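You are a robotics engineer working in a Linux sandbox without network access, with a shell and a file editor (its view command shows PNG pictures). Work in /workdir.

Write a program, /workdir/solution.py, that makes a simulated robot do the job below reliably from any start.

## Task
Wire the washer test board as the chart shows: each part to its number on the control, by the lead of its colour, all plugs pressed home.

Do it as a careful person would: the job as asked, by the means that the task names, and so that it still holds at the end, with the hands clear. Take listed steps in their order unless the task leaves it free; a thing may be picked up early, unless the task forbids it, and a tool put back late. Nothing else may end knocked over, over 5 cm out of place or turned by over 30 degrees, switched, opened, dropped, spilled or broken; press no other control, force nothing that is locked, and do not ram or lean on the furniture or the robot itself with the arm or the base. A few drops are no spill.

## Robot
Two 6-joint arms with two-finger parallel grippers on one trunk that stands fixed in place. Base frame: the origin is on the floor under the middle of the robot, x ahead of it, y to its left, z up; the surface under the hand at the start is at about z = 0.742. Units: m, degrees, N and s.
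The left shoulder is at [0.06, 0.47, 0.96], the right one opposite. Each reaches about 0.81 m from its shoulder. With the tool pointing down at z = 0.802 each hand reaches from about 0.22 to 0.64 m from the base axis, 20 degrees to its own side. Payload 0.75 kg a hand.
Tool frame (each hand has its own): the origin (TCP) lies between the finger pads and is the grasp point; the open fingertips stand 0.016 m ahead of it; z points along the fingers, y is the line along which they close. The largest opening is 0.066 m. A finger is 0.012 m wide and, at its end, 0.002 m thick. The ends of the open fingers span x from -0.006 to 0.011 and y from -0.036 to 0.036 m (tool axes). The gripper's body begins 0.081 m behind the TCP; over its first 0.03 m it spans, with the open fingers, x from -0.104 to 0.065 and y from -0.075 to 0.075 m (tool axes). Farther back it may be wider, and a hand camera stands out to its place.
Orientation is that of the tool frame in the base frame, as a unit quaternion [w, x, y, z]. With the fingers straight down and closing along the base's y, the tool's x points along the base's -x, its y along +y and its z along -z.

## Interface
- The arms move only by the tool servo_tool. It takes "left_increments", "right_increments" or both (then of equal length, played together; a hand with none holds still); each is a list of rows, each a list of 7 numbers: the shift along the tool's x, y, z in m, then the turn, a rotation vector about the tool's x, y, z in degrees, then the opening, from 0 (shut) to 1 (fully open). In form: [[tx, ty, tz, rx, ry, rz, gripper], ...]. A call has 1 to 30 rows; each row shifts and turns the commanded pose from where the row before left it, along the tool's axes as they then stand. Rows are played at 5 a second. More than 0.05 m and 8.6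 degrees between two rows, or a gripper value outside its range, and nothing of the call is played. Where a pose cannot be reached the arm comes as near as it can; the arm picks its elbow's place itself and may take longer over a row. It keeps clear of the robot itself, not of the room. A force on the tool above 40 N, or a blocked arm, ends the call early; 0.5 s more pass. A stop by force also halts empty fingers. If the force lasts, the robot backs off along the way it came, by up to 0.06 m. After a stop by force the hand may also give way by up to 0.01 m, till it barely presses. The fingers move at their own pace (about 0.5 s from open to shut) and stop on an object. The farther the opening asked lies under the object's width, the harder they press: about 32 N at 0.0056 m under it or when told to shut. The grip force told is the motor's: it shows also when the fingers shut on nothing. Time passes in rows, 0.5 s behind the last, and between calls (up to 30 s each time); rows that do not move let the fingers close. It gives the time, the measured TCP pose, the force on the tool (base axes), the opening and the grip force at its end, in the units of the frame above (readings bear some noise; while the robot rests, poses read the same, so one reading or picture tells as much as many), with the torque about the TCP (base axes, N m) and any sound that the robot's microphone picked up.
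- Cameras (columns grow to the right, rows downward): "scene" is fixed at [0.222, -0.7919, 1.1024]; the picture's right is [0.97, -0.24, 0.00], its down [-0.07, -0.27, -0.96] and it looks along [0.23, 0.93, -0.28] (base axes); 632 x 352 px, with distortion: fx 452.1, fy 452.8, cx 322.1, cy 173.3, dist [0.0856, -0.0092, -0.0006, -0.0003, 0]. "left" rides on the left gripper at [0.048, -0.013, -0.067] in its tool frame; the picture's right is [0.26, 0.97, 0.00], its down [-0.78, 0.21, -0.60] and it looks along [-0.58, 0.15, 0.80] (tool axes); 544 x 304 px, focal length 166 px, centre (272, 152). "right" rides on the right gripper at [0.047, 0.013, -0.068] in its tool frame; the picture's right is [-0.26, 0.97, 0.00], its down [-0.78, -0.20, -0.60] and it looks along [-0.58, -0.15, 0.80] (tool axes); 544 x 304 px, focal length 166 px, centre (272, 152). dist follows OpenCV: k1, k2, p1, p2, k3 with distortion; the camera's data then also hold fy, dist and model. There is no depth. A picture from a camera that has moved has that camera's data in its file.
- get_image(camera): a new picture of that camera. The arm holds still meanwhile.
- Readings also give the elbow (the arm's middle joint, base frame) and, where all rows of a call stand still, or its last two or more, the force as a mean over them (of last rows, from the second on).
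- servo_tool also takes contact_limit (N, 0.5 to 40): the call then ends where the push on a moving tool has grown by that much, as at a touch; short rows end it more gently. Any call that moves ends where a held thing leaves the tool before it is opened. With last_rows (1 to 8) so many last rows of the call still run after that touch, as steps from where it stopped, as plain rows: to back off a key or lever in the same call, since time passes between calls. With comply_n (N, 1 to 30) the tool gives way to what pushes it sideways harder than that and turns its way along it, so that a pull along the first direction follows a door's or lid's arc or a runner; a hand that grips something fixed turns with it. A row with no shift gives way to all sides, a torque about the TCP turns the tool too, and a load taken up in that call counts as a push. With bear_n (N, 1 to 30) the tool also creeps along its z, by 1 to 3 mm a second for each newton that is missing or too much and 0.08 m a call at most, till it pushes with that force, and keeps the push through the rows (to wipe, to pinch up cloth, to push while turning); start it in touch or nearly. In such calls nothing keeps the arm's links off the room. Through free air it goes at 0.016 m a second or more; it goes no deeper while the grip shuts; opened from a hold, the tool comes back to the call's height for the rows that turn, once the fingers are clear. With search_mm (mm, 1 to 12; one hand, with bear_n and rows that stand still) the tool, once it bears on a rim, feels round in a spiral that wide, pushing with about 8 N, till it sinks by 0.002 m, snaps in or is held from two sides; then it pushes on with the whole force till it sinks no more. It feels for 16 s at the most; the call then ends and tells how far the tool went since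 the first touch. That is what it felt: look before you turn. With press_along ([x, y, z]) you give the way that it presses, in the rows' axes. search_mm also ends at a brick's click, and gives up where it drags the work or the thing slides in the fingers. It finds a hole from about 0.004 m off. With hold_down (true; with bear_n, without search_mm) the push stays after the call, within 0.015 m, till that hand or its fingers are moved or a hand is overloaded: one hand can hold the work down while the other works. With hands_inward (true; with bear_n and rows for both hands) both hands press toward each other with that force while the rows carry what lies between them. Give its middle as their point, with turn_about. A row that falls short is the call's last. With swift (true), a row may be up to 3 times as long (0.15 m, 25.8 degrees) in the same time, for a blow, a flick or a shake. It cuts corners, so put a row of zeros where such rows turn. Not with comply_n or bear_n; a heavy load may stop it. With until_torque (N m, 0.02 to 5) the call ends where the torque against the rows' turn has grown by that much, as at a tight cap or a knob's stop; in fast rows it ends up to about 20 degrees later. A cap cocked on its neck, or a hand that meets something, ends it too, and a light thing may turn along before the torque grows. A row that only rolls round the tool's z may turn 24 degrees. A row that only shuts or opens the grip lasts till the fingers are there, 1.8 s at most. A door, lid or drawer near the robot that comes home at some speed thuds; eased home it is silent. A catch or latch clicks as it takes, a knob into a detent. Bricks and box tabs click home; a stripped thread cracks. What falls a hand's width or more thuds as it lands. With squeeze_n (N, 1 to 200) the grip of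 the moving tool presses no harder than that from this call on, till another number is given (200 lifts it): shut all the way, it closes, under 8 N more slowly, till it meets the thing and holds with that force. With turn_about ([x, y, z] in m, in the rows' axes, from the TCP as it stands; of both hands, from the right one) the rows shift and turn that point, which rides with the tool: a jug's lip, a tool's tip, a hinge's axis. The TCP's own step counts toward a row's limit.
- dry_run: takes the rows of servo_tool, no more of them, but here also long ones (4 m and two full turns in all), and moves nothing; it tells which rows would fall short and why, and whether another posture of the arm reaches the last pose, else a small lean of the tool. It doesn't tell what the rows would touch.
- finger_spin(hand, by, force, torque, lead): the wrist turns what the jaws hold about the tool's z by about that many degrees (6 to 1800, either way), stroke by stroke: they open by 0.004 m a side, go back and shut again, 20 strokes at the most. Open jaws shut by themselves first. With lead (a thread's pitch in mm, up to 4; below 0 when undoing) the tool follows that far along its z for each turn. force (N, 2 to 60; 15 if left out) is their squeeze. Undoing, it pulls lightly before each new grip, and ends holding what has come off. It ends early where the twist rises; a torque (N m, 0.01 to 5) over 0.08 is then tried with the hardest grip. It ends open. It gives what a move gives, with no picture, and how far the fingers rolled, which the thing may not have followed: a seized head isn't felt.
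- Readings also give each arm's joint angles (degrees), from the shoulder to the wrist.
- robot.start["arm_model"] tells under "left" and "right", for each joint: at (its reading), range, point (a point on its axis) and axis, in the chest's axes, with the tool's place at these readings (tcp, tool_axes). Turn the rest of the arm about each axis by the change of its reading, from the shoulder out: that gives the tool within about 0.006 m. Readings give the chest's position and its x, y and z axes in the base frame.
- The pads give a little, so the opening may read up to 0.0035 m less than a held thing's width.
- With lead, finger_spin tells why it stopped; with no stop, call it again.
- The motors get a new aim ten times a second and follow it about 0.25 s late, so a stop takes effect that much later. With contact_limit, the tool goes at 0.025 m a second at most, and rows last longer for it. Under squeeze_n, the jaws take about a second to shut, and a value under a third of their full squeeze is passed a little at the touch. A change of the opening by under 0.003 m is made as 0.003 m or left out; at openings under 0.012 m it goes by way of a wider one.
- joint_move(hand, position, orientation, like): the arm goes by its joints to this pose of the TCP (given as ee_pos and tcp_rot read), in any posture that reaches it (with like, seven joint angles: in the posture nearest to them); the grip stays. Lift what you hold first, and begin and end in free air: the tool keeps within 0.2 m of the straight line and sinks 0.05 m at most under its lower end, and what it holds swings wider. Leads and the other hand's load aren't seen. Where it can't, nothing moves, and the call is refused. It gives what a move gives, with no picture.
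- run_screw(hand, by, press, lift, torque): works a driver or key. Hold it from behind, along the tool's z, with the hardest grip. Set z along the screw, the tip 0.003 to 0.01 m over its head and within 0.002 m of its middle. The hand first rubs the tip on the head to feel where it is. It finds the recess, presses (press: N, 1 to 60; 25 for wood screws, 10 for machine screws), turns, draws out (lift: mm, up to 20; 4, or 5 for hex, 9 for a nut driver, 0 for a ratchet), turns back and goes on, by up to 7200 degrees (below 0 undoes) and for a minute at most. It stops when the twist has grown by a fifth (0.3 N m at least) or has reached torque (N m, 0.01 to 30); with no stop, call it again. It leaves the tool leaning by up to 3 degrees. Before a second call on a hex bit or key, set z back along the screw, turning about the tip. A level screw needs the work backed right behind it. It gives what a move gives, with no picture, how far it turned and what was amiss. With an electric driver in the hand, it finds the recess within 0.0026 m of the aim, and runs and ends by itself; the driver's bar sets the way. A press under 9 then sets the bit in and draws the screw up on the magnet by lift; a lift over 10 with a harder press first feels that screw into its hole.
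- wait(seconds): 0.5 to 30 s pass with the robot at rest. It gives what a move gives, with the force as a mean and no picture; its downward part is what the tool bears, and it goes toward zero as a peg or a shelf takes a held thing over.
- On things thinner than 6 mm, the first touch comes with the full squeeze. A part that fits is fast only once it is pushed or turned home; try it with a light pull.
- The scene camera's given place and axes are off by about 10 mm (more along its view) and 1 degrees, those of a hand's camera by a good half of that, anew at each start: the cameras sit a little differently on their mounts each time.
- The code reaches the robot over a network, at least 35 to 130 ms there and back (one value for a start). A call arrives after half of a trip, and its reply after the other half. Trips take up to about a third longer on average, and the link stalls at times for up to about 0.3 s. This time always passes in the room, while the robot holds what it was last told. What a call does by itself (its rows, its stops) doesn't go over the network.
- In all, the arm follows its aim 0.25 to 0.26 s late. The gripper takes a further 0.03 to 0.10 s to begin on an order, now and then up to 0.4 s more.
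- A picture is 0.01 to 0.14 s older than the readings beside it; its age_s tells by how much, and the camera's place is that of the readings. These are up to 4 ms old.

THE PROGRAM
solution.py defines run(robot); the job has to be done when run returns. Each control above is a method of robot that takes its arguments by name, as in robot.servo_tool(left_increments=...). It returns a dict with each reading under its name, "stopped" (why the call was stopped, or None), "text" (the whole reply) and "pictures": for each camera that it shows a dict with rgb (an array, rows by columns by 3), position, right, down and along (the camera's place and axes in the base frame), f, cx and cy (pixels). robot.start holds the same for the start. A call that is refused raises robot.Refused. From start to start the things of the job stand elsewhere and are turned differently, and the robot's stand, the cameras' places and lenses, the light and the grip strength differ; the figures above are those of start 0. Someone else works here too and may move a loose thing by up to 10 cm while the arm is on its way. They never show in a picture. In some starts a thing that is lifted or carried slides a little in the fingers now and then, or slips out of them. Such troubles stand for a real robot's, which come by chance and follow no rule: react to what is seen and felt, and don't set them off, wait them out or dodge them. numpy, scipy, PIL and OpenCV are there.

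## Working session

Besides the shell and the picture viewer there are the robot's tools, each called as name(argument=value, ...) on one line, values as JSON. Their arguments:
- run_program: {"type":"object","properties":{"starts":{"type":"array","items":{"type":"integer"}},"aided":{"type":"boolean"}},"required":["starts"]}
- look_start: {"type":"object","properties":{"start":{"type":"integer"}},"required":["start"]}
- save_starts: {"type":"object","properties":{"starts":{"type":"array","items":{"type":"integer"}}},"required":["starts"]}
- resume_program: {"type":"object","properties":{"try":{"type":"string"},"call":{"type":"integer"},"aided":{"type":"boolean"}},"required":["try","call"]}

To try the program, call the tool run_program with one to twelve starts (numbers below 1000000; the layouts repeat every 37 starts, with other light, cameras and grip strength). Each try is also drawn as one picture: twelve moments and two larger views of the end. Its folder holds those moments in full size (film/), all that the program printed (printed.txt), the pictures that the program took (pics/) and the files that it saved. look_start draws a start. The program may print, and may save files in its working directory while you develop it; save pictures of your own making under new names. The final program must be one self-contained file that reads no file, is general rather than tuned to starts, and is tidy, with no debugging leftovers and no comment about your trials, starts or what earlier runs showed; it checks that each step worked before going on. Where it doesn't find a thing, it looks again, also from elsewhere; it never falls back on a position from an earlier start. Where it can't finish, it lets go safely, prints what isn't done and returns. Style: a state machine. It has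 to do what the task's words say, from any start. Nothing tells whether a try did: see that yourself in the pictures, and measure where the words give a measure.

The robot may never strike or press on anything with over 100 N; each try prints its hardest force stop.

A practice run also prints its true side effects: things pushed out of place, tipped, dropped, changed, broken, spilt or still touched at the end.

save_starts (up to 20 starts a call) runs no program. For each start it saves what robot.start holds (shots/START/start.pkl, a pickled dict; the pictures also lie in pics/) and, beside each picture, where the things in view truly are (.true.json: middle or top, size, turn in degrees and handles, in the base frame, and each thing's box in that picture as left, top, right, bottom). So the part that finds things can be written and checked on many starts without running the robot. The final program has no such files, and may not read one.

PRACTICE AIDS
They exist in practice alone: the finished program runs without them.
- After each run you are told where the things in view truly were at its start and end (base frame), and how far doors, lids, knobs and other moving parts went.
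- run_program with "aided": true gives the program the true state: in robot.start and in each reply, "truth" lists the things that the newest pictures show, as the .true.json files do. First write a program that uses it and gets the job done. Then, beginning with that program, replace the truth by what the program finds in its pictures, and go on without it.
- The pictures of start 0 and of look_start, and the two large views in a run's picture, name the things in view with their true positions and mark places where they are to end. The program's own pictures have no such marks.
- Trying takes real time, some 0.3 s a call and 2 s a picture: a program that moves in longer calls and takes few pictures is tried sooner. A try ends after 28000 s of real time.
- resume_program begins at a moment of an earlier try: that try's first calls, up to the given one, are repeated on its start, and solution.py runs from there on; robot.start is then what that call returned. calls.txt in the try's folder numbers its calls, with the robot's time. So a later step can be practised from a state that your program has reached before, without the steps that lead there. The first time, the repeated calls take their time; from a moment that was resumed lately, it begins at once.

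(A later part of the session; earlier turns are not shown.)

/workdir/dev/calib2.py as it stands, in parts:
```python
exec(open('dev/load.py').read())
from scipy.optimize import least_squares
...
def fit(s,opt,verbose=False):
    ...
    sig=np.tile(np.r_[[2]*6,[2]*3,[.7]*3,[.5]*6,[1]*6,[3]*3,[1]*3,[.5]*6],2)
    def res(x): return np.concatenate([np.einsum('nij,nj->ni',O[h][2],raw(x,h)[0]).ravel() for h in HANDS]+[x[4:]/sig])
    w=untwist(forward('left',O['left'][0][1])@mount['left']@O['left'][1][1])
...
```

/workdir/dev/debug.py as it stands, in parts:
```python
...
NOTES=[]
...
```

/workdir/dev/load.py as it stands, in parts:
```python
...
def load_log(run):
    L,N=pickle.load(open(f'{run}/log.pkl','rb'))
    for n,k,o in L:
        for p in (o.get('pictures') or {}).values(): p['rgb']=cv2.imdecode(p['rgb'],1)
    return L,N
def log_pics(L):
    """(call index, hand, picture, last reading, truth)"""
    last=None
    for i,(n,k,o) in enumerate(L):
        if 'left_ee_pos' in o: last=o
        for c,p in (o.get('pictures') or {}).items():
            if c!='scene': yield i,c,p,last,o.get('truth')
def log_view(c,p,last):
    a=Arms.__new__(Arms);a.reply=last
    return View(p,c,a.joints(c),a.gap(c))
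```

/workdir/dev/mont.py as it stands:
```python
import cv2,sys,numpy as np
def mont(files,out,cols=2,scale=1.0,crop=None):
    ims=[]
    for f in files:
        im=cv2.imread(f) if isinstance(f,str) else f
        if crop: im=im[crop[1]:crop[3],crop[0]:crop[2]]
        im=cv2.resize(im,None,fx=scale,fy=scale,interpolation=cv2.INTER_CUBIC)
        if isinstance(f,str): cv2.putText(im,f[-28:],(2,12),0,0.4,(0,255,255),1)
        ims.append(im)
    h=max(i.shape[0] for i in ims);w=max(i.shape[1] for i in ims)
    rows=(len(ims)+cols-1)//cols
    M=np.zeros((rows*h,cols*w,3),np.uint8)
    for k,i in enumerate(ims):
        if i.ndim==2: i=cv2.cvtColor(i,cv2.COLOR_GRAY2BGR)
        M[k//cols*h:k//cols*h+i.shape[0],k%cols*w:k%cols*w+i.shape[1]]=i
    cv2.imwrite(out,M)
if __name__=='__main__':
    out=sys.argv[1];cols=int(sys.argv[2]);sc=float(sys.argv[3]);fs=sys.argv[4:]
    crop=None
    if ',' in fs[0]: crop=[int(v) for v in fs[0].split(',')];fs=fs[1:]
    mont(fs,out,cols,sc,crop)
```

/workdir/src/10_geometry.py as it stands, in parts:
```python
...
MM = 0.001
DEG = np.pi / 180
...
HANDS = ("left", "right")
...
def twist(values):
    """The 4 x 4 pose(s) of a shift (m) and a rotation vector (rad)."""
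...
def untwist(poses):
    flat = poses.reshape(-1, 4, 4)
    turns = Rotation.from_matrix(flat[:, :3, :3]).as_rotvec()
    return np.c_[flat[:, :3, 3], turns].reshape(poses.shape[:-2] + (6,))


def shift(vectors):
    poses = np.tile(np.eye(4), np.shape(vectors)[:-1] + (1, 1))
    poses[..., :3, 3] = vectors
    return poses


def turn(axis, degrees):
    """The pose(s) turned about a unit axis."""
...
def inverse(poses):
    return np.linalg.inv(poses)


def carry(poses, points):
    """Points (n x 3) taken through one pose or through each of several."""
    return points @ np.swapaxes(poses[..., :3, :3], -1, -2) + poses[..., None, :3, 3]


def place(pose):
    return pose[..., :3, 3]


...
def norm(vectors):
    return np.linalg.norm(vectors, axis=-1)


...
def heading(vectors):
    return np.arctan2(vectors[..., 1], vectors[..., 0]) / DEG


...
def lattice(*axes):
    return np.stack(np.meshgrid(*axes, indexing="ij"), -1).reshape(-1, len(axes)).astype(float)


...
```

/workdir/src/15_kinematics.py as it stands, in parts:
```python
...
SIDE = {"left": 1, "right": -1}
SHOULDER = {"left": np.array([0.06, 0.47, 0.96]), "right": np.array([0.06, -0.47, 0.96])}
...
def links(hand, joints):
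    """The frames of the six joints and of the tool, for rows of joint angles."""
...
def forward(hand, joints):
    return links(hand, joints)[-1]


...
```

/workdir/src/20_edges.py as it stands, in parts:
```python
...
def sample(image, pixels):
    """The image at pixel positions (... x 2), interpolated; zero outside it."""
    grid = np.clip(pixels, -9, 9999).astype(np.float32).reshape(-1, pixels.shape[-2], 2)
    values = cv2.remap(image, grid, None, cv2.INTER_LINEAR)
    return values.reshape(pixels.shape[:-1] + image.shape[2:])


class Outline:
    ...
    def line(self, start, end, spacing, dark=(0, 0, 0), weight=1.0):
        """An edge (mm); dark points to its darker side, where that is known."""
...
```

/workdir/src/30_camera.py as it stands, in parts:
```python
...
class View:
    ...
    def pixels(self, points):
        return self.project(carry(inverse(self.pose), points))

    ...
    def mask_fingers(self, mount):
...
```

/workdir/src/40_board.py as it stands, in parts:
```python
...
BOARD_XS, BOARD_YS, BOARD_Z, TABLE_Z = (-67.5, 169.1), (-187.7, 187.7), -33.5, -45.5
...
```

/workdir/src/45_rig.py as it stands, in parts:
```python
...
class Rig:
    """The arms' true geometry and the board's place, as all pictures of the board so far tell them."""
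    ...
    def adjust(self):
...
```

run_program(starts=[0,3,4,6,21,35], aided=true)

```text
start 0: the program ran to its end; ended at 182 s after 129 calls; force stops 0; side effects: none; picture: runs/018_start0/film.png
truly, at the start (base frame, m): yellow lead middle [0.561, 0.438, 0.744]; yellow plug middle [0.516, 0.343, 0.748], turned 168.0 degrees; yellow plug middle [0.563, 0.333, 0.748], turned 168.0 degrees; red lead middle [0.433, -0.283, 0.744]; red plug middle [0.358, -0.209, 0.748], turned 32.0 degrees; red plug middle [0.398, -0.184, 0.748], turned 32.0 degrees; blue lead middle [0.28, 0.435, 0.744]; blue plug middle [0.279, 0.329, 0.748], turned -167.0 degrees; blue plug middle [0.326, 0.34, 0.748], turned -167.0 degrees; green lead middle [0.638, -0.256, 0.744]; green plug middle [0.548, -0.2, 0.748], turned 45.0 degrees; green plug middle [0.582, -0.166, 0.748], turned 45.0 degrees; black lead middle [0.385, 0.461, 0.744]; black plug middle [0.363, 0.357, 0.748], turned -179.0 degrees; black plug middle [0.411, 0.358, 0.748], turned -179.0 degrees
truly, at the end (base frame, m): yellow lead middle [0.561, 0.438, 0.744]; yellow plug middle [0.516, 0.343, 0.748], turned 168.0 degrees; yellow plug middle [0.563, 0.333, 0.748], turned 168.0 degrees; red lead middle [0.433, -0.283, 0.744]; red plug middle [0.358, -0.209, 0.748], turned 32.0 degrees; red plug middle [0.398, -0.184, 0.748], turned 32.0 degrees; blue lead middle [0.28, 0.435, 0.744]; blue plug middle [0.279, 0.329, 0.748], turned -167.0 degrees; blue plug middle [0.326, 0.34, 0.748], turned -167.0 degrees; green lead middle [0.638, -0.256, 0.744]; green plug middle [0.548, -0.2, 0.748], turned 45.0 degrees; green plug middle [0.582, -0.166, 0.748], turned 45.0 degrees; black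 lead middle [0.385, 0.461, 0.744]; black plug middle [0.363, 0.357, 0.748], turned -179.0 degrees; black plug middle [0.411, 0.358, 0.748], turned -179.0 degrees
left  1 1 1 1 1 1[0.5 0.8 1.8 1.  1.6 1.6 1.2] 1 1 1[2.3 1.1 0.5 0.5 0.5 0.5 0.5] 1 1 1[3.2 2.7 2.8 2.1 2.  2.2 0.8] 1 1
right  1 1 1 1 1 1[3.7 2.7 4.2 3.3 1.6 1.8 1. ] 1 1 1[1.4 0.5 0.5 0.5 0.5 0.5 0.5] 1 1 1[2.2 1.9 1.4 1.6 1.  1.2 1.4] 1 1
real 126 s, cpu 7 s, pics 48

start 3: the program ran to its end; ended at 206 s after 136 calls; force stops 0; side effects: none; picture: runs/018_start3/film.png
truly, at the start (base frame, m): yellow lead middle [0.576, 0.401, 0.734]; yellow plug middle [0.573, 0.295, 0.737], turned -168.0 degrees; yellow plug middle [0.62, 0.305, 0.737], turned -168.0 degrees; red lead middle [0.383, -0.333, 0.734]; red plug middle [0.369, -0.228, 0.737], turned -5.0 degrees; red plug middle [0.417, -0.233, 0.737], turned -5.0 degrees; blue lead middle [0.346, 0.418, 0.735]; blue plug middle [0.315, 0.323, 0.737], turned 179.0 degrees; blue plug middle [0.347, 0.309, 0.737], turned 170.0 degrees; green lead middle [0.474, -0.34, 0.734]; green plug middle [0.485, -0.234, 0.737], turned -19.0 degrees; green plug middle [0.53, -0.25, 0.737], turned -19.0 degrees; black lead middle [0.391, 0.416, 0.734]; black plug middle [0.422, 0.308, 0.737], turned -158.0 degrees; black plug middle [0.456, 0.342, 0.737], turned -156.0 degrees; wiring chart middle [0.744, 0.088, 0.864], turned -92.0 degrees
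truly, at the end (base frame, m): yellow lead middle [0.576, 0.401, 0.734]; yellow plug middle [0.573, 0.295, 0.737], turned -168.0 degrees; yellow plug middle [0.62, 0.305, 0.737], turned -168.0 degrees; red lead middle [0.383, -0.333, 0.734]; red plug middle [0.369, -0.228, 0.737], turned -5.0 degrees; red plug middle [0.417, -0.233, 0.737], turned -5.0 degrees; blue lead middle [0.346, 0.418, 0.735]; blue plug middle [0.315, 0.323, 0.737], turned 179.0 degrees; blue plug middle [0.347, 0.309, 0.737], turned 170.0 degrees; green lead middle [0.474, -0.34, 0.734]; green plug middle [0.485, -0.234, 0.737], turned -19.0 degrees; green plug middle [0.53, -0.25, 0.737], turned -19.0 degrees; black lead middle [0.391, 0.416, 0.734]; black plug middle [0.422, 0.308, 0.737], turned -158.0 degrees; black plug middle [0.456, 0.342, 0.737], turned -156.0 degrees
left  1 1 1 1 1 1[2.8 3.2 2.1 1.3 0.9 0.7 0.6] 1 1 1[2.4 2.  2.3 3.8 1.8 1.8 0.7] 1 1 1[2.9 1.9 0.9 0.5 0.5 0.5 0.5] 1 1
right  1 1 1 1 1 1[2.4 1.  2.2 0.7 2.1 1.2 0.4] 1 1 1[1.9 1.1 1.9 2.6 0.5 1.6 3.6] 1 1 1[3.2 0.6 1.1 2.4 1.5 0.6 0.8] 1 1
real 137 s, cpu 8 s, pics 48

start 4: the program ran to its end; ended at 240 s after 143 calls; force stops 0; side effects: none; picture: runs/018_start4/film.png
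truly, at the start (base frame, m): yellow lead middle [0.526, 0.2, 0.747]; yellow plug middle [0.532, 0.094, 0.75], turned -164.0 degrees; yellow plug middle [0.578, 0.108, 0.75], turned -164.0 degrees; red lead middle [0.237, -0.426, 0.747]; red plug middle [0.233, -0.32, 0.75], turned -11.0 degrees; blue lead middle [0.259, 0.28, 0.747]; blue plug middle [0.188, 0.201, 0.75], turned 151.0 degrees; blue plug middle [0.23, 0.178, 0.75], turned 151.0 degrees; green lead middle [0.46, -0.46, 0.747]; green plug middle [0.405, -0.369, 0.75], turned 18.0 degrees; green plug middle [0.451, -0.355, 0.75], turned 18.0 degrees; black lead middle [0.361, 0.279, 0.747]; black plug middle [0.305, 0.189, 0.75], turned 161.0 degrees; black plug middle [0.351, 0.173, 0.75], turned 161.0 degrees; wiring chart middle [0.698, -0.151, 0.877], turned -97.0 degrees
truly, at the end (base frame, m): yellow lead middle [0.526, 0.2, 0.747]; yellow plug middle [0.532, 0.094, 0.75], turned -164.0 degrees; yellow plug middle [0.578, 0.108, 0.75], turned -164.0 degrees; red lead middle [0.237, -0.426, 0.747]; red plug middle [0.233, -0.32, 0.75], turned -11.0 degrees; red plug middle [0.28, -0.329, 0.75], turned -11.0 degrees; blue lead middle [0.259, 0.28, 0.747]; blue plug middle [0.188, 0.201, 0.75], turned 151.0 degrees; blue plug middle [0.23, 0.178, 0.75], turned 151.0 degrees; green lead middle [0.46, -0.46, 0.747]; green plug middle [0.405, -0.369, 0.75], turned 18.0 degrees; green plug middle [0.451, -0.355, 0.75], turned 18.0 degrees; black lead middle [0.361, 0.279, 0.747]; black plug middle [0.305, 0.189, 0.75], turned 161.0 degrees; black plug middle [0.351, 0.173, 0.75], turned 161.0 degrees
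left  1 1 1 1 1 1[1.6 0.7 0.7 0.7 0.6 1.1 1.6] 1 1 1[2.  2.4 1.7 2.5 2.1 0.5 1.2] 1 1 1[2.2 3.1 2.3 2.  0.7 1.4 1.2] 1 1
right  1 1 1 1 1 1[3.2 4.6 2.3 1.3 1.3 2.  3.1] 1 1 1[1.2 1.8 2.3 2.3 1.2 0.8 1.5] 1 1 1[1.4 3.5 3.5 4.3 3.5 4.7 3. ] 1 1
real 160 s, cpu 8 s, pics 48

start 6: the program ran to its end; ended at 189 s after 133 calls; force stops 0; side effects: none; picture: runs/018_start6/film.png
truly, at the start (base frame, m): yellow lead middle [0.657, 0.336, 0.735]; yellow plug middle [0.623, 0.236, 0.738], turned 174.0 degrees; yellow plug middle [0.671, 0.231, 0.738], turned 174.0 degrees; red lead middle [0.314, -0.378, 0.735]; red plug middle [0.334, -0.274, 0.738], turned -24.0 degrees; red plug middle [0.377, -0.293, 0.738], turned -24.0 degrees; blue lead middle [0.514, 0.386, 0.735]; blue plug middle [0.464, 0.292, 0.738], turned 165.0 degrees; blue plug middle [0.511, 0.28, 0.738], turned 165.0 degrees; green lead middle [0.539, -0.375, 0.735]; green plug middle [0.566, -0.272, 0.738], turned -28.0 degrees; green plug middle [0.608, -0.295, 0.738], turned -28.0 degrees; black lead middle [0.493, 0.31, 0.74]; black plug middle [0.477, 0.208, 0.738], turned -177.0 degrees; black plug middle [0.525, 0.21, 0.738], turned -177.0 degrees
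truly, at the end (base frame, m): yellow lead middle [0.657, 0.336, 0.735]; yellow plug middle [0.623, 0.236, 0.738], turned 174.0 degrees; yellow plug middle [0.671, 0.231, 0.738], turned 174.0 degrees; red lead middle [0.314, -0.378, 0.735]; red plug middle [0.334, -0.274, 0.738], turned -24.0 degrees; red plug middle [0.377, -0.293, 0.738], turned -24.0 degrees; blue lead middle [0.514, 0.386, 0.735]; blue plug middle [0.464, 0.292, 0.738], turned 165.0 degrees; blue plug middle [0.511, 0.28, 0.738], turned 165.0 degrees; green lead middle [0.539, -0.375, 0.735]; green plug middle [0.566, -0.272, 0.738], turned -28.0 degrees; green plug middle [0.608, -0.295, 0.738], turned -28.0 degrees; black lead middle [0.493, 0.31, 0.74]; black plug middle [0.477, 0.208, 0.738], turned -177.0 degrees; black plug middle [0.525, 0.21, 0.738], turned -177.0 degrees
left  1 1 1 1 1 1[1.2 1.9 1.8 5.4 2.6 1.2 0.8] 1 1 1[2.8 1.2 1.6 1.  0.9 0.8 1.6] 1 1 1[6.3 2.6 1.2 1.  1.1 3.8 0.9] 1 1
right  1 1 1 1 1 1[1.7 0.5 0.5 0.5 0.5 0.5 0.5] 1 1 1[2.8 1.3 1.  1.8 1.7 1.  2.5] 1 1 1[3.1 3.6 0.8 1.5 3.  1.3 0.9] 1 1
real 129 s, cpu 7 s, pics 48

start 21: the program ran to its end; ended at 191 s after 125 calls; force stops 0; side effects: none; picture: runs/018_start21/film.png
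truly, at the start (base frame, m): yellow lead middle [0.661, 0.303, 0.751]; yellow plug middle [0.657, 0.197, 0.754], turned -169.0 degrees; yellow plug middle [0.704, 0.206, 0.754], turned -169.0 degrees; red lead middle [0.41, -0.407, 0.751]; red plug middle [0.364, -0.312, 0.754], turned 12.0 degrees; red plug middle [0.411, -0.302, 0.754], turned 12.0 degrees; blue lead middle [0.351, 0.303, 0.751]; blue plug middle [0.363, 0.197, 0.754], turned -160.0 degrees; blue plug middle [0.408, 0.213, 0.754], turned -160.0 degrees; green lead middle [0.635, -0.39, 0.751]; green plug middle [0.577, -0.301, 0.754], turned 20.0 degrees; green plug middle [0.622, -0.285, 0.754], turned 20.0 degrees; black lead middle [0.556, 0.299, 0.751]; black plug middle [0.509, 0.204, 0.754], turned 167.0 degrees; black plug middle [0.556, 0.193, 0.754], turned 167.0 degrees
truly, at the end (base frame, m): yellow lead middle [0.661, 0.303, 0.751]; yellow plug middle [0.657, 0.197, 0.754], turned -169.0 degrees; yellow plug middle [0.704, 0.206, 0.754], turned -169.0 degrees; red lead middle [0.41, -0.407, 0.751]; red plug middle [0.364, -0.312, 0.754], turned 12.0 degrees; red plug middle [0.411, -0.302, 0.754], turned 12.0 degrees; blue lead middle [0.351, 0.303, 0.751]; blue plug middle [0.363, 0.197, 0.754], turned -160.0 degrees; blue plug middle [0.408, 0.213, 0.754], turned -160.0 degrees; green lead middle [0.635, -0.39, 0.751]; green plug middle [0.577, -0.301, 0.754], turned 20.0 degrees; green plug middle [0.622, -0.285, 0.754], turned 20.0 degrees; black lead middle [0.556, 0.299, 0.751]; black plug middle [0.509, 0.204, 0.754], turned 167.0 degrees; black plug middle [0.556, 0.193, 0.754], turned 167.0 degrees
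left  1 1 1 1 1 1[2.2 1.4 0.8 1.6 1.  0.2 0.2] 1 1 1[5.3 3.1 1.3 0.3 0.3 0.3 0.3] 1 1 1[4.7 0.5 0.5 0.5 0.5 0.5 0.5] 1 1
right  1 1 1 1 1 1[2.2 1.  1.  2.5 1.7 1.9 1.4] 1 1 1[1.3 1.  0.4 0.4 0.4 0.4 0.4] 1 1 1[2.2 1.8 2.9 3.7 2.7 2.4 1.3] 1 1
real 130 s, cpu 7 s, pics 48

start 35: the program ran to its end; ended at 194 s after 135 calls; force stops 0; side effects: none; picture: runs/018_start35/film.png
truly, at the start (base frame, m): yellow lead middle [0.618, 0.386, 0.738]; yellow plug middle [0.572, 0.29, 0.741], turned 168.0 degrees; yellow plug middle [0.619, 0.28, 0.741], turned 168.0 degrees; red lead middle [0.442, -0.328, 0.738]; red plug middle [0.416, -0.226, 0.741], turned 1.0 degrees; red plug middle [0.464, -0.225, 0.741], turned 1.0 degrees; blue lead middle [0.412, 0.378, 0.739]; blue plug middle [0.353, 0.296, 0.741], turned 159.0 degrees; blue plug middle [0.37, 0.281, 0.741], turned 146.0 degrees; green lead middle [0.557, -0.35, 0.738]; green plug middle [0.546, -0.245, 0.741], turned -7.0 degrees; green plug middle [0.594, -0.251, 0.741], turned -7.0 degrees; black lead middle [0.463, 0.363, 0.739]; black plug middle [0.439, 0.259, 0.741], turned 180.0 degrees; black plug middle [0.484, 0.259, 0.741], turned -180.0 degrees
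truly, at the end (base frame, m): yellow lead middle [0.618, 0.386, 0.738]; yellow plug middle [0.572, 0.29, 0.741], turned 168.0 degrees; yellow plug middle [0.619, 0.28, 0.741], turned 168.0 degrees; red lead middle [0.442, -0.328, 0.738]; red plug middle [0.416, -0.226, 0.741], turned 1.0 degrees; blue lead middle [0.412, 0.378, 0.739]; blue plug middle [0.353, 0.296, 0.741], turned 159.0 degrees; blue plug middle [0.37, 0.281, 0.741], turned 146.0 degrees; green lead middle [0.557, -0.35, 0.738]; green plug middle [0.546, -0.245, 0.741], turned -7.0 degrees; green plug middle [0.594, -0.251, 0.741], turned -7.0 degrees; black lead middle [0.463, 0.363, 0.739]; black plug middle [0.439, 0.259, 0.741], turned 180.0 degrees; black plug middle [0.484, 0.259, 0.741], turned -180.0 degrees
left  1 1 1 1 1 1[3.3 1.8 0.5 2.2 0.7 0.9 1.8] 1 1 1[1.3 1.2 1.1 1.  0.9 1.5 1.9] 1 1 1[6.1 2.6 6.3 3.9 0.8 2.7 0.8] 1 1
right  1 1 1 1 1 1[3.7 2.  1.5 0.7 1.8 1.2 1.4] 1 1 1[5.3 0.6 1.1 0.4 0.4 0.4 0.4] 1 1 1[0.9 1.  3.3 0.8 1.7 1.5 1.8] 1 1
real 134 s, cpu 8 s, pics 48
```

```bash
cd /workdir; cat > dev/calib3.py <<'E'
exec(open('dev/load.py').read())
def grav(h,q):
    F=links(h,q);ax=[F[0][...,:3,2]*-SIDE[h],F[1][...,:3,1],F[2][...,:3,1],F[3][...,:3,2]*-SIDE[h],F[4][...,:3,1],F[5][...,:3,2]*-SIDE[h]]
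    com=place(F[6]@shift([-.01,0,-.11]))
    out=[]
    for i in range(6):
        t=0
        for k,p,m in ((2,place(F[2]),.9),(3,place(F[3]),.6),(6,com,.8)):
            if i<k: t=t+m*(np.cross(p-place(F[i]),-Z*9.81)*ax[i]).sum(-1)
        out.append(t)
    return np.stack(out,-1)
def fit(s,opt,verbose=False):
    L,N=pickle.load(open(f'runs/018_start{s}/log.pkl','rb'));mount,err,S,board=N[0]
    O={h:[np.array(p) for p in zip(*S[h])] for h in HANDS}
    G={h:grav(h,O[h][0]) for h in HANDS}
    def raw(x,h):
        q,T,W=O[h];g=G[h];p=x[4:].reshape(2,-1,6)[HANDS.index(h)]
        B=shift(x[:3])@turn(Z,x[3])
        qq=q+p[0]+p[2]*g*('g' in opt)+p[3]*(q-[45,30,70,0,60,0])/100*('s' in opt)+p[5]*np.tanh(g/.1)*('f' in opt)
        tool=shift(SHOULDER[h])@twist(p[4]*([MM]*3+[DEG]*3)*('b' in opt))@shift(-SHOULDER[h])@forward(h,qq)@twist(p[1]*([MM]*3+[DEG]*3))
        return untwist(inverse(B)@tool@mount[h]@T),untwist(inverse(tool)@B@inverse(mount[h]@T))
    sig=np.tile(np.r_[[2]*6,[1]*3,[.5]*3,[.5]*6,[1]*6,[3]*3,[1]*3,[.5]*6],2)
    def res(x): return np.concatenate([np.einsum('nij,nj->ni',O[h][2],raw(x,h)[0]).ravel() for h in HANDS]+[x[4:]/sig])
    f=least_squares(res,np.r_[place(board),heading(board[:,0]),np.zeros(len(sig))],loss='soft_l1',f_scale=2,x_scale='jac')
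    r=np.vstack([raw(f.x,h)[1] for h in HANDS])/([MM]*3+[DEG]*3)
    print(s,opt.ljust(4),'cost %4.0f'%f.cost,np.median(abs(r),0)*1.48,'max',norm(r[:,:3]).max().round(1),f.x[:4])
    if verbose:
        for a in f.x[4:].reshape(2,-1,6): print(*[a[i].round(1) for i,k in enumerate('omgsbf') if k in 'om'+opt])
    return f,r
for s in (0,3,4,6,21,35):
    for opt in ('','b','bg','bs','bf'): fit(s,opt,opt=='bg')
E
python3 dev/calib3.py
```

```text
0      cost   37 [1.16  0.751 0.694 0.191 0.25  0.169] max 5.2 [0.391 0.072 0.787 5.359]
0 b    cost   33 [1.116 0.696 0.863 0.159 0.178 0.131] max 5.9 [0.391 0.073 0.787 5.413]
0 bg   cost   30 [1.115 0.645 0.795 0.136 0.178 0.123] max 5.6 [0.39  0.073 0.787 5.492]
[ 0.  -0.7 -0.1 -0.6  1.   1.8] [-0.1 -0.1 -0.5  0.1 -0.1 -0.1] [ 0.   0.  -0.  -0.2 -0.1 -0. ] [ 0.1 -0.3 -1.1  0.3  0.4 -0. ]
[ 0.5  0.   0.6 -0.9 -1.2 -0.8] [-0.6  0.4  0.3 -0.1 -0.2 -0. ] [-0.   0.  -0.  -0.2  0.1 -0.1] [-0.1  0.3  1.1 -0.1 -0.2  0.1]
0 bs   cost   30 [0.894 0.624 0.713 0.148 0.181 0.146] max 5.5 [0.39  0.073 0.788 5.453]
0 bf   cost   32 [1.044 0.585 0.872 0.162 0.18  0.125] max 5.8 [0.391 0.073 0.787 5.399]
3      cost   38 [1.062 1.243 0.593 0.22  0.171 0.155] max 3.6 [ 0.397  0.04   0.775 -2.301]
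3 b    cost   28 [0.803 0.838 0.503 0.138 0.13  0.11 ] max 2.6 [ 0.396  0.041  0.775 -2.254]
3 bg   cost   25 [0.705 0.81  0.402 0.137 0.138 0.124] max 2.7 [ 0.395  0.041  0.775 -2.249]
[ 0.  -0.7  0.1  2.  -2.3  1.9] [-0.5 -0.   0.1  0.1 -0.1 -0.1] [-0.   0.   0.1 -0.1 -0.2 -0.1] [-0.2  1.5 -0.1  0.2  0.4 -0. ]
[-1.2 -0.3  0.3  2.3  1.5  1.2] [-0.2  0.1  0.4 -0.2 -0.   0.1] [-0.   0.  -0.1 -0.1 -0.1  0.1] [ 0.2 -1.5  0.1  0.1  0.3 -0.3]
3 bs   cost   25 [0.829 0.876 0.413 0.159 0.1   0.116] max 2.4 [ 0.395  0.04   0.776 -2.256]
3 bf   cost   26 [0.813 0.811 0.417 0.157 0.113 0.118] max 2.8 [ 0.396  0.041  0.775 -2.237]
4      cost   47 [1.105 0.966 0.675 0.19  0.173 0.163] max 11.1 [ 0.307 -0.074  0.79   0.503]
4 b    cost   41 [0.605 0.723 0.402 0.104 0.115 0.104] max 10.3 [ 0.307 -0.073  0.79   0.54 ]
4 bg   cost   40 [0.628 0.716 0.391 0.118 0.125 0.103] max 10.2 [ 0.307 -0.074  0.79   0.521]
[ 0.6  0.3 -0.6 -1.7 -0.   2.5] [-0.1 -0.5  0.4  0.  -0.2 -0.1] [-0.  -0.   0.1 -0.1 -0.  -0.2] [-0.2  0.6 -0.1 -0.1  0.2 -0.1]
[-0.9  0.1 -0.2  2.5  1.6  1. ] [-0.   0.1 -0.2 -0.2 -0.2  0.1] [ 0.  -0.  -0.1 -0.2 -0.1  0.1] [ 0.2 -0.6  0.1  0.1  0.1 -0.2]
4 bs   cost   39 [0.51  0.726 0.419 0.096 0.121 0.102] max 10.3 [ 0.306 -0.073  0.791  0.572]
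4 bf   cost   40 [0.826 0.643 0.408 0.117 0.113 0.092] max 10.3 [ 0.307 -0.073  0.79   0.562]
6      cost   37 [1.153 0.584 0.685 0.145 0.084 0.197] max 2.7 [ 0.451 -0.019  0.776 -3.395]
6 b    cost   33 [0.841 0.715 0.669 0.139 0.089 0.2  ] max 2.7 [ 0.451 -0.019  0.776 -3.37 ]
6 bg   cost   32 [0.849 0.677 0.626 0.133 0.097 0.195] max 2.9 [ 0.45  -0.019  0.777 -3.364]
[-0.5 -0.5  0.4 -0.   0.3 -2. ] [-0.3 -0.2 -0.   0.2 -0.2  0.1] [ 0.   0.   0.  -0.1  0.  -0.2] [ 0.1  0.6 -0.3  0.2 -0.   0.1]
[ 0.3  0.2  0.   1.3 -2.3 -2. ] [-0.2 -0.  -0.4 -0.2 -0.1 -0.1] [ 0.   0.  -0.   0.1  0.1 -0.1] [-0.1 -0.6  0.3  0.1 -0.3  0.1]
6 bs   cost   29 [0.849 0.646 0.57  0.146 0.093 0.177] max 2.8 [ 0.449 -0.019  0.777 -3.312]
6 bf   cost   31 [0.825 0.665 0.781 0.115 0.075 0.176] max 2.8 [ 0.45  -0.019  0.776 -3.346]
21      cost   42 [1.445 1.033 1.082 0.164 0.234 0.173] max 6.9 [ 0.442 -0.039  0.793 -7.544]
21 b    cost   31 [0.738 0.443 0.659 0.161 0.138 0.123] max 6.1 [ 0.441 -0.039  0.793 -7.495]
21 bg   cost   29 [0.835 0.39  0.701 0.167 0.138 0.118] max 6.0 [ 0.44  -0.04   0.793 -7.564]
[ 0.2 -0.5  0.4  1.4  0.3  0.6] [-0.2 -0.2  0.5  0.1 -0.1 -0. ] [ 0.   0.  -0.1 -0.1 -0.1  0.1] [-0.2  1.3  0.  -0.1  0.4 -0. ]
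[-1.3 -0.5  0.3  2.8  3.2 -1.2] [-0.2  0.  -0.7 -0.1 -0.2 -0.1] [ 0.   0.  -0.  -0.  -0.1  0. ] [ 0.2 -1.3 -0.   0.1  0.3 -0.3]
21 bs   cost   28 [0.737 0.563 0.685 0.165 0.127 0.146] max 5.9 [ 0.44  -0.04   0.794 -7.594]
21 bf   cost   30 [0.872 0.445 0.693 0.164 0.135 0.125] max 6.1 [ 0.441 -0.039  0.793 -7.494]
35      cost   28 [0.843 0.867 0.557 0.119 0.165 0.195] max 5.8 [0.449 0.003 0.78  2.316]
35 b    cost   21 [0.672 0.71  0.514 0.108 0.153 0.136] max 5.4 [0.449 0.002 0.781 2.199]
35 bg   cost   20 [0.705 0.581 0.518 0.134 0.143 0.135] max 5.4 [0.449 0.002 0.781 2.143]
[-0.8  0.4  0.2  2.2 -0.4  2.1] [-0.3 -0.1 -0.1 -0.1 -0.2 -0.1] [-0.  -0.  -0.  -0.2 -0.1 -0. ] [ 0.2 -0.6 -0.3  0.1 -0.4  0.2]
[ 0.9 -0.1 -0.3 -2.7 -1.3 -0.3] [-0.3  0.1  0.2 -0.1 -0.1 -0. ] [ 0.   0.  -0.   0.1 -0.1 -0.1] [-0.2  0.6  0.3 -0.1  0.3  0.2]
35 bs   cost   19 [0.784 0.468 0.571 0.142 0.139 0.14 ] max 5.4 [0.448 0.003 0.782 2.209]
35 bf   cost   20 [0.708 0.7   0.539 0.126 0.151 0.138] max 5.4 [0.449 0.002 0.781 2.192]
```

```bash
cd /workdir; python3 dev/mont.py view/a.png 4 0.9 $(ls runs/018_start35/pics/*.png | tail -16 | head -10) $(ls runs/018_start4/pics/*.png | tail -16 | head -10)
```

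```text
(no output)
```

View /workdir/view/a.png

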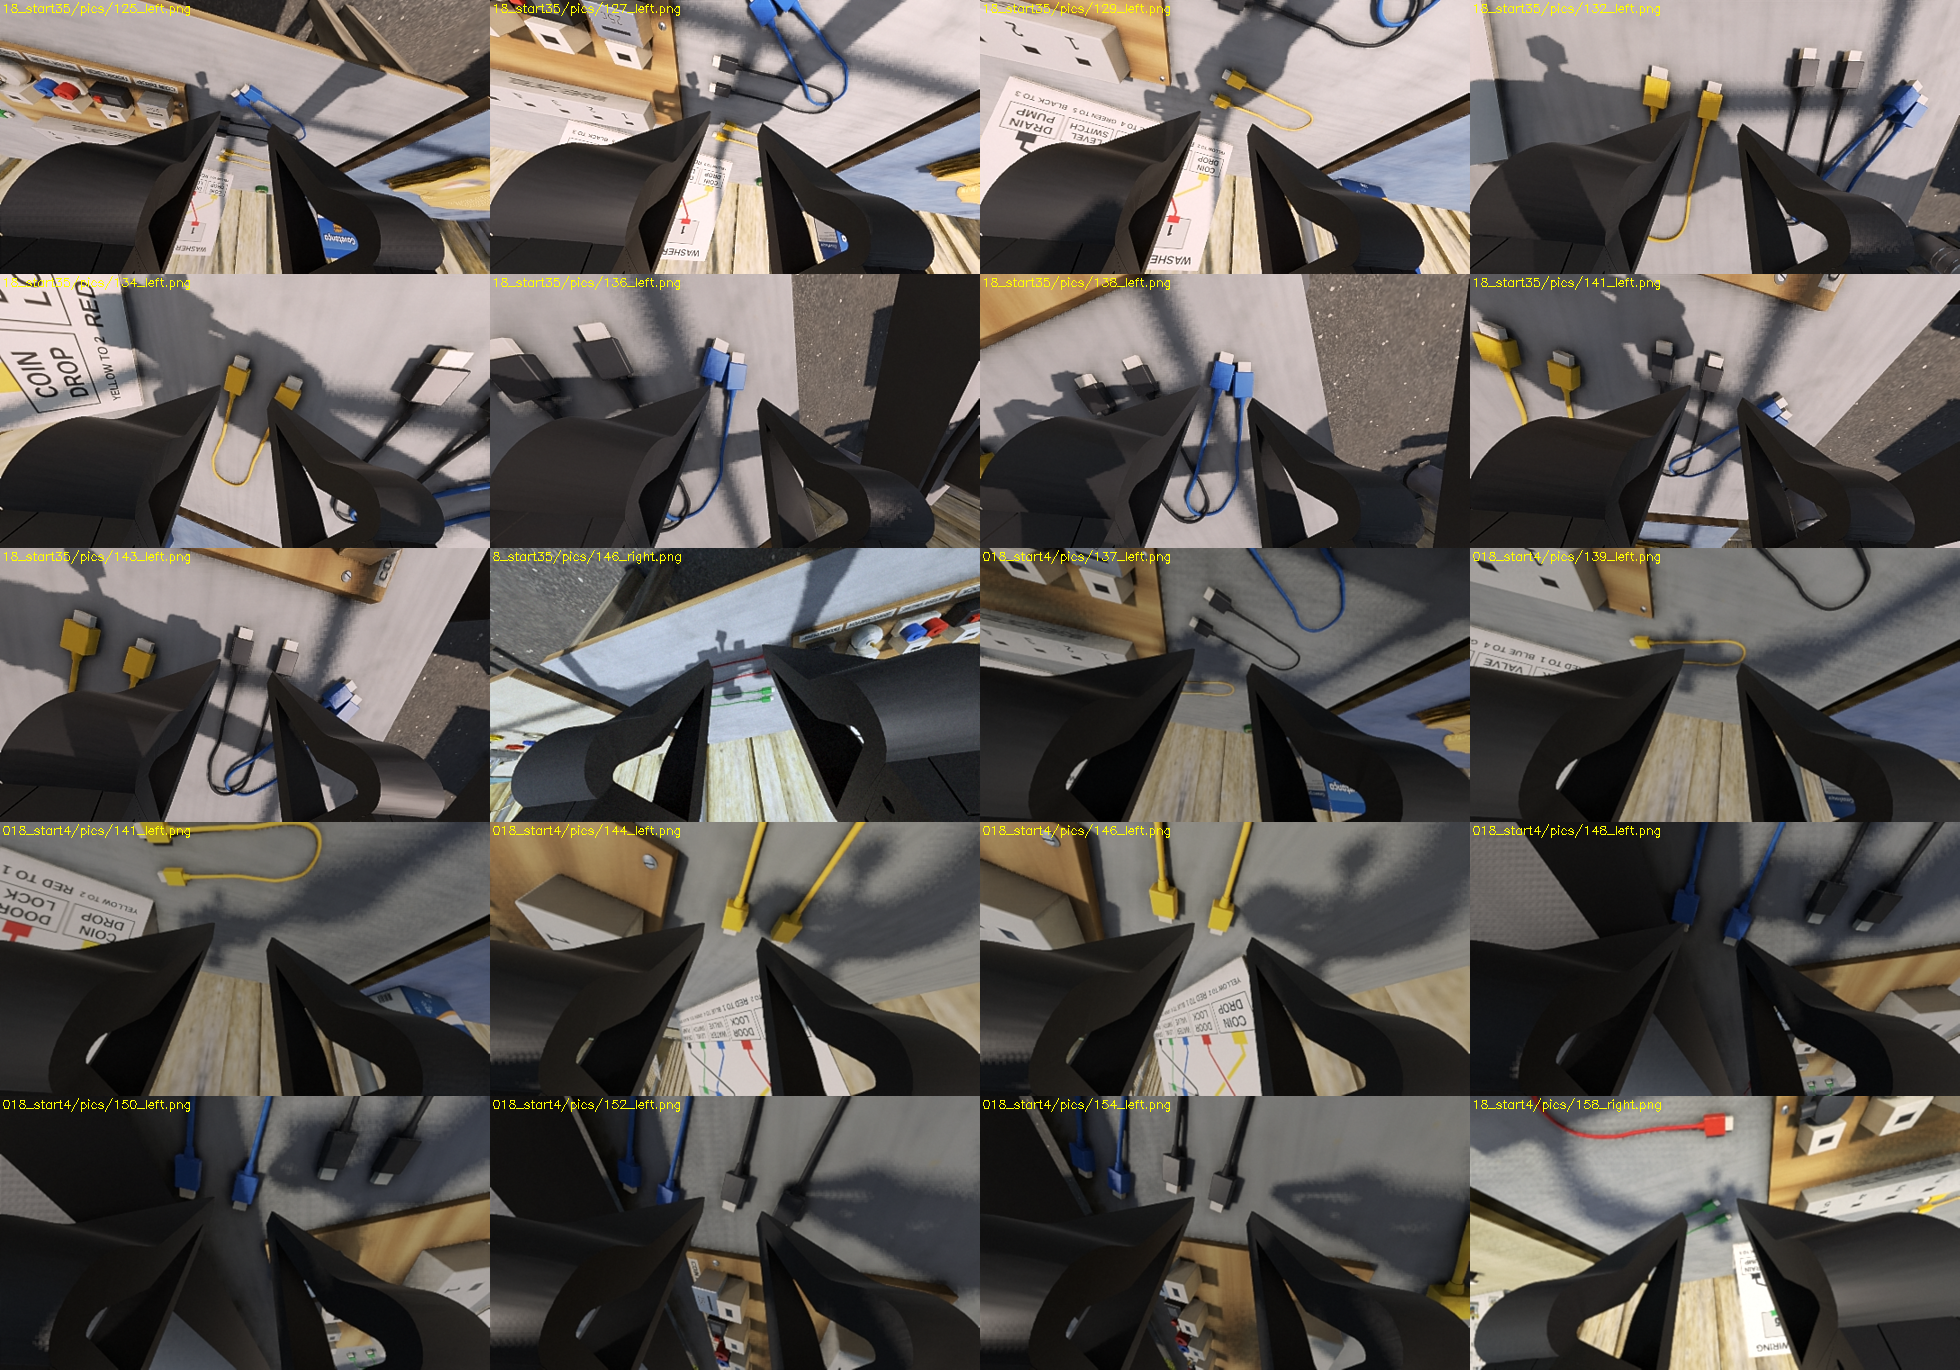

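```bash
cd /workdir
python3 - <<'E'
import cv2,numpy as np
C=[('013_start0/pics/036_right',245,55),('013_start0/pics/035_left',282,110),('013_start0/pics/032_left',282,120),('018_start35/pics/134_left',485,115),('018_start35/pics/136_left',125,90),('018_start35/pics/143_left',90,100),('018_start35/pics/132_left',400,85),('018_start35/pics/138_left',280,120),('018_start4/pics/158_right',262,50),('018_start4/pics/150_left',400,65),('018_start4/pics/150_left',240,85),('018_start35/pics/141_left',240,105)]
T=[]
for f,x,y in C:
    im=cv2.imread('runs/'+f+'.png');c=im[y-50:y+50,x-55:x+55];c=((c/255)**.7*255).astype(np.uint8);T.append(cv2.resize(c,None,fx=4,fy=4,interpolation=cv2.INTER_CUBIC))
cv2.imwrite('view/a.png',np.vstack([np.hstack(T[i:i+4]) for i in (0,4,8)]))
E
```

```text
(no output)
```

View /workdir/view/a.png

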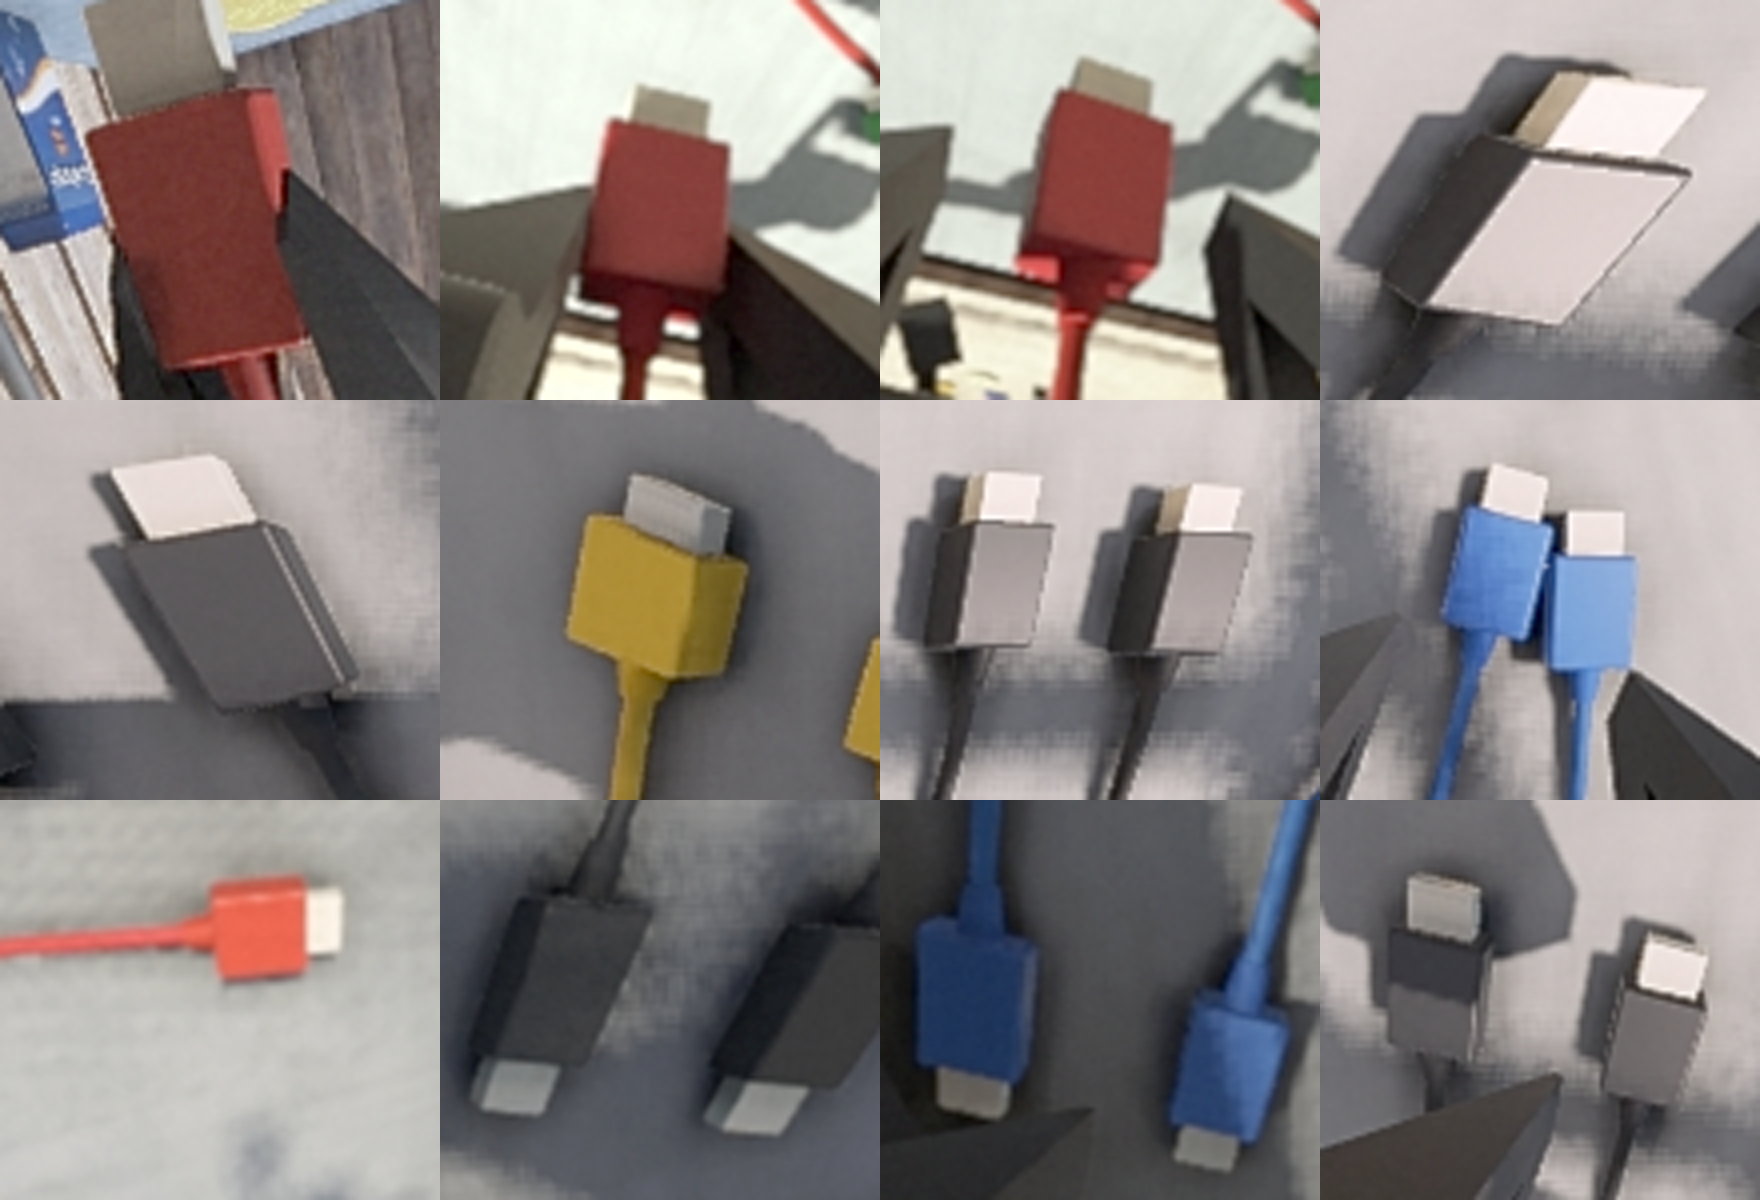

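```bash
cd /workdir; cat >> dev/load.py <<'E'
def dataset(s):
    """calibrated views and true plugs of a collector run"""
    if s in (0,3,4,6,21,35):
        L,N=load_log(f'runs/018_start{s}');rig=Rig();rig.mount,rig.errors,rig.sightings,rig.board=N[0]
    else:
        L,N=load_log(f'runs/017_start{s}');rig=Rig();rig.mount,_,obs=pickle.load(open('dev/calib1.pkl','rb'))[s]
        for x in obs: rig.sightings[x[1]].append((x[2],x[3],np.linalg.cholesky(np.linalg.inv(np.linalg.inv(x[4])*4+np.diag([.4*MM]*3+[.1*DEG]*3)**2)).T))
        x=obs[1];rig.board=forward(x[1],x[2])@rig.mount[x[1]]@x[3];rig.adjust()
    V=[];T={}
    for i,c,p,last,tr in log_pics(L):
        v=log_view(c,p,last);v.mask_fingers(rig.mount[c]);v.pose=rig.tool(c,v.joints)@rig.mount[c];v.i=i;V.append(v)
        for t in tr or []:
            if 'plug' in t['name']: T[t['name'].split()[0],tuple(np.round(t['centre'],2))]=shift(t['centre'])@turn(Z,t['yaw']+90)@turn(Y,90)@shift(.0015*Z)
    return rig,V,[(k[0],P) for k,P in T.items()]
SETS=(0,3,4,6,21,35,2,8,18,1)
E
python3 - <<'E'
exec(open('/workdir/dev/load.py').read())
im=np.full((900,1500,3),255,np.uint8)
col=dict(red=(0,0,255),green=(0,160,0),blue=(255,0,0),yellow=(0,200,220),black=(0,0,0),wood=(30,90,160),table=(170,170,170))
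def pt(c): return int(400+c[0]*220),int(450-c[1]*220)
for g in np.arange(-2,2.1,.5):
    cv2.line(im,pt((g,-2)),pt((g,2)),(220,220,220));cv2.line(im,pt((-2,g)),pt((2,g)),(220,220,220));cv2.putText(im,'%.1f'%g,pt((g,-1.95)),0,.4,0);cv2.putText(im,'%.1f'%g,pt((-1.75,g)),0,.4,0)
for g in np.arange(2.5,5.6,.5): cv2.putText(im,'%.1f'%g,(880,int(1500-g*260)),0,.4,0)
rng=np.random.default_rng(0)
for k,s in enumerate(SETS):
    rig,V,T=dataset(s)
    pts=[(c,place(P)) for c,P in T]+[('table',place(P@shift([0,.022,.02]))) for c,P in T]+[('wood',p) for p in carry(rig.board,lattice([55],(-150,-50,50,150),[BOARD_Z])*MM)]
    for v in V:
        P=np.array([p for c,p in pts]);px=v.pixels(P);ok=(sample(cv2.erode(v.clear,np.ones((7,7))),px)>.99)&(norm(P-place(v.pose))<.27)
        for (c,p),o,ch,l in zip(pts,ok,sample(v.chroma,px),sample(v.light,px)):
            if o:
                cv2.circle(im,pt(ch),2,col[c],-1)
                if c in('black','table'): cv2.circle(im,(int(920+k*56+(c=='table')*22+rng.uniform(0,18)),int(1500-l*260)),2,col[c],-1)
cv2.imwrite('view/a.png',im)
E
```

```text
(no output)
```

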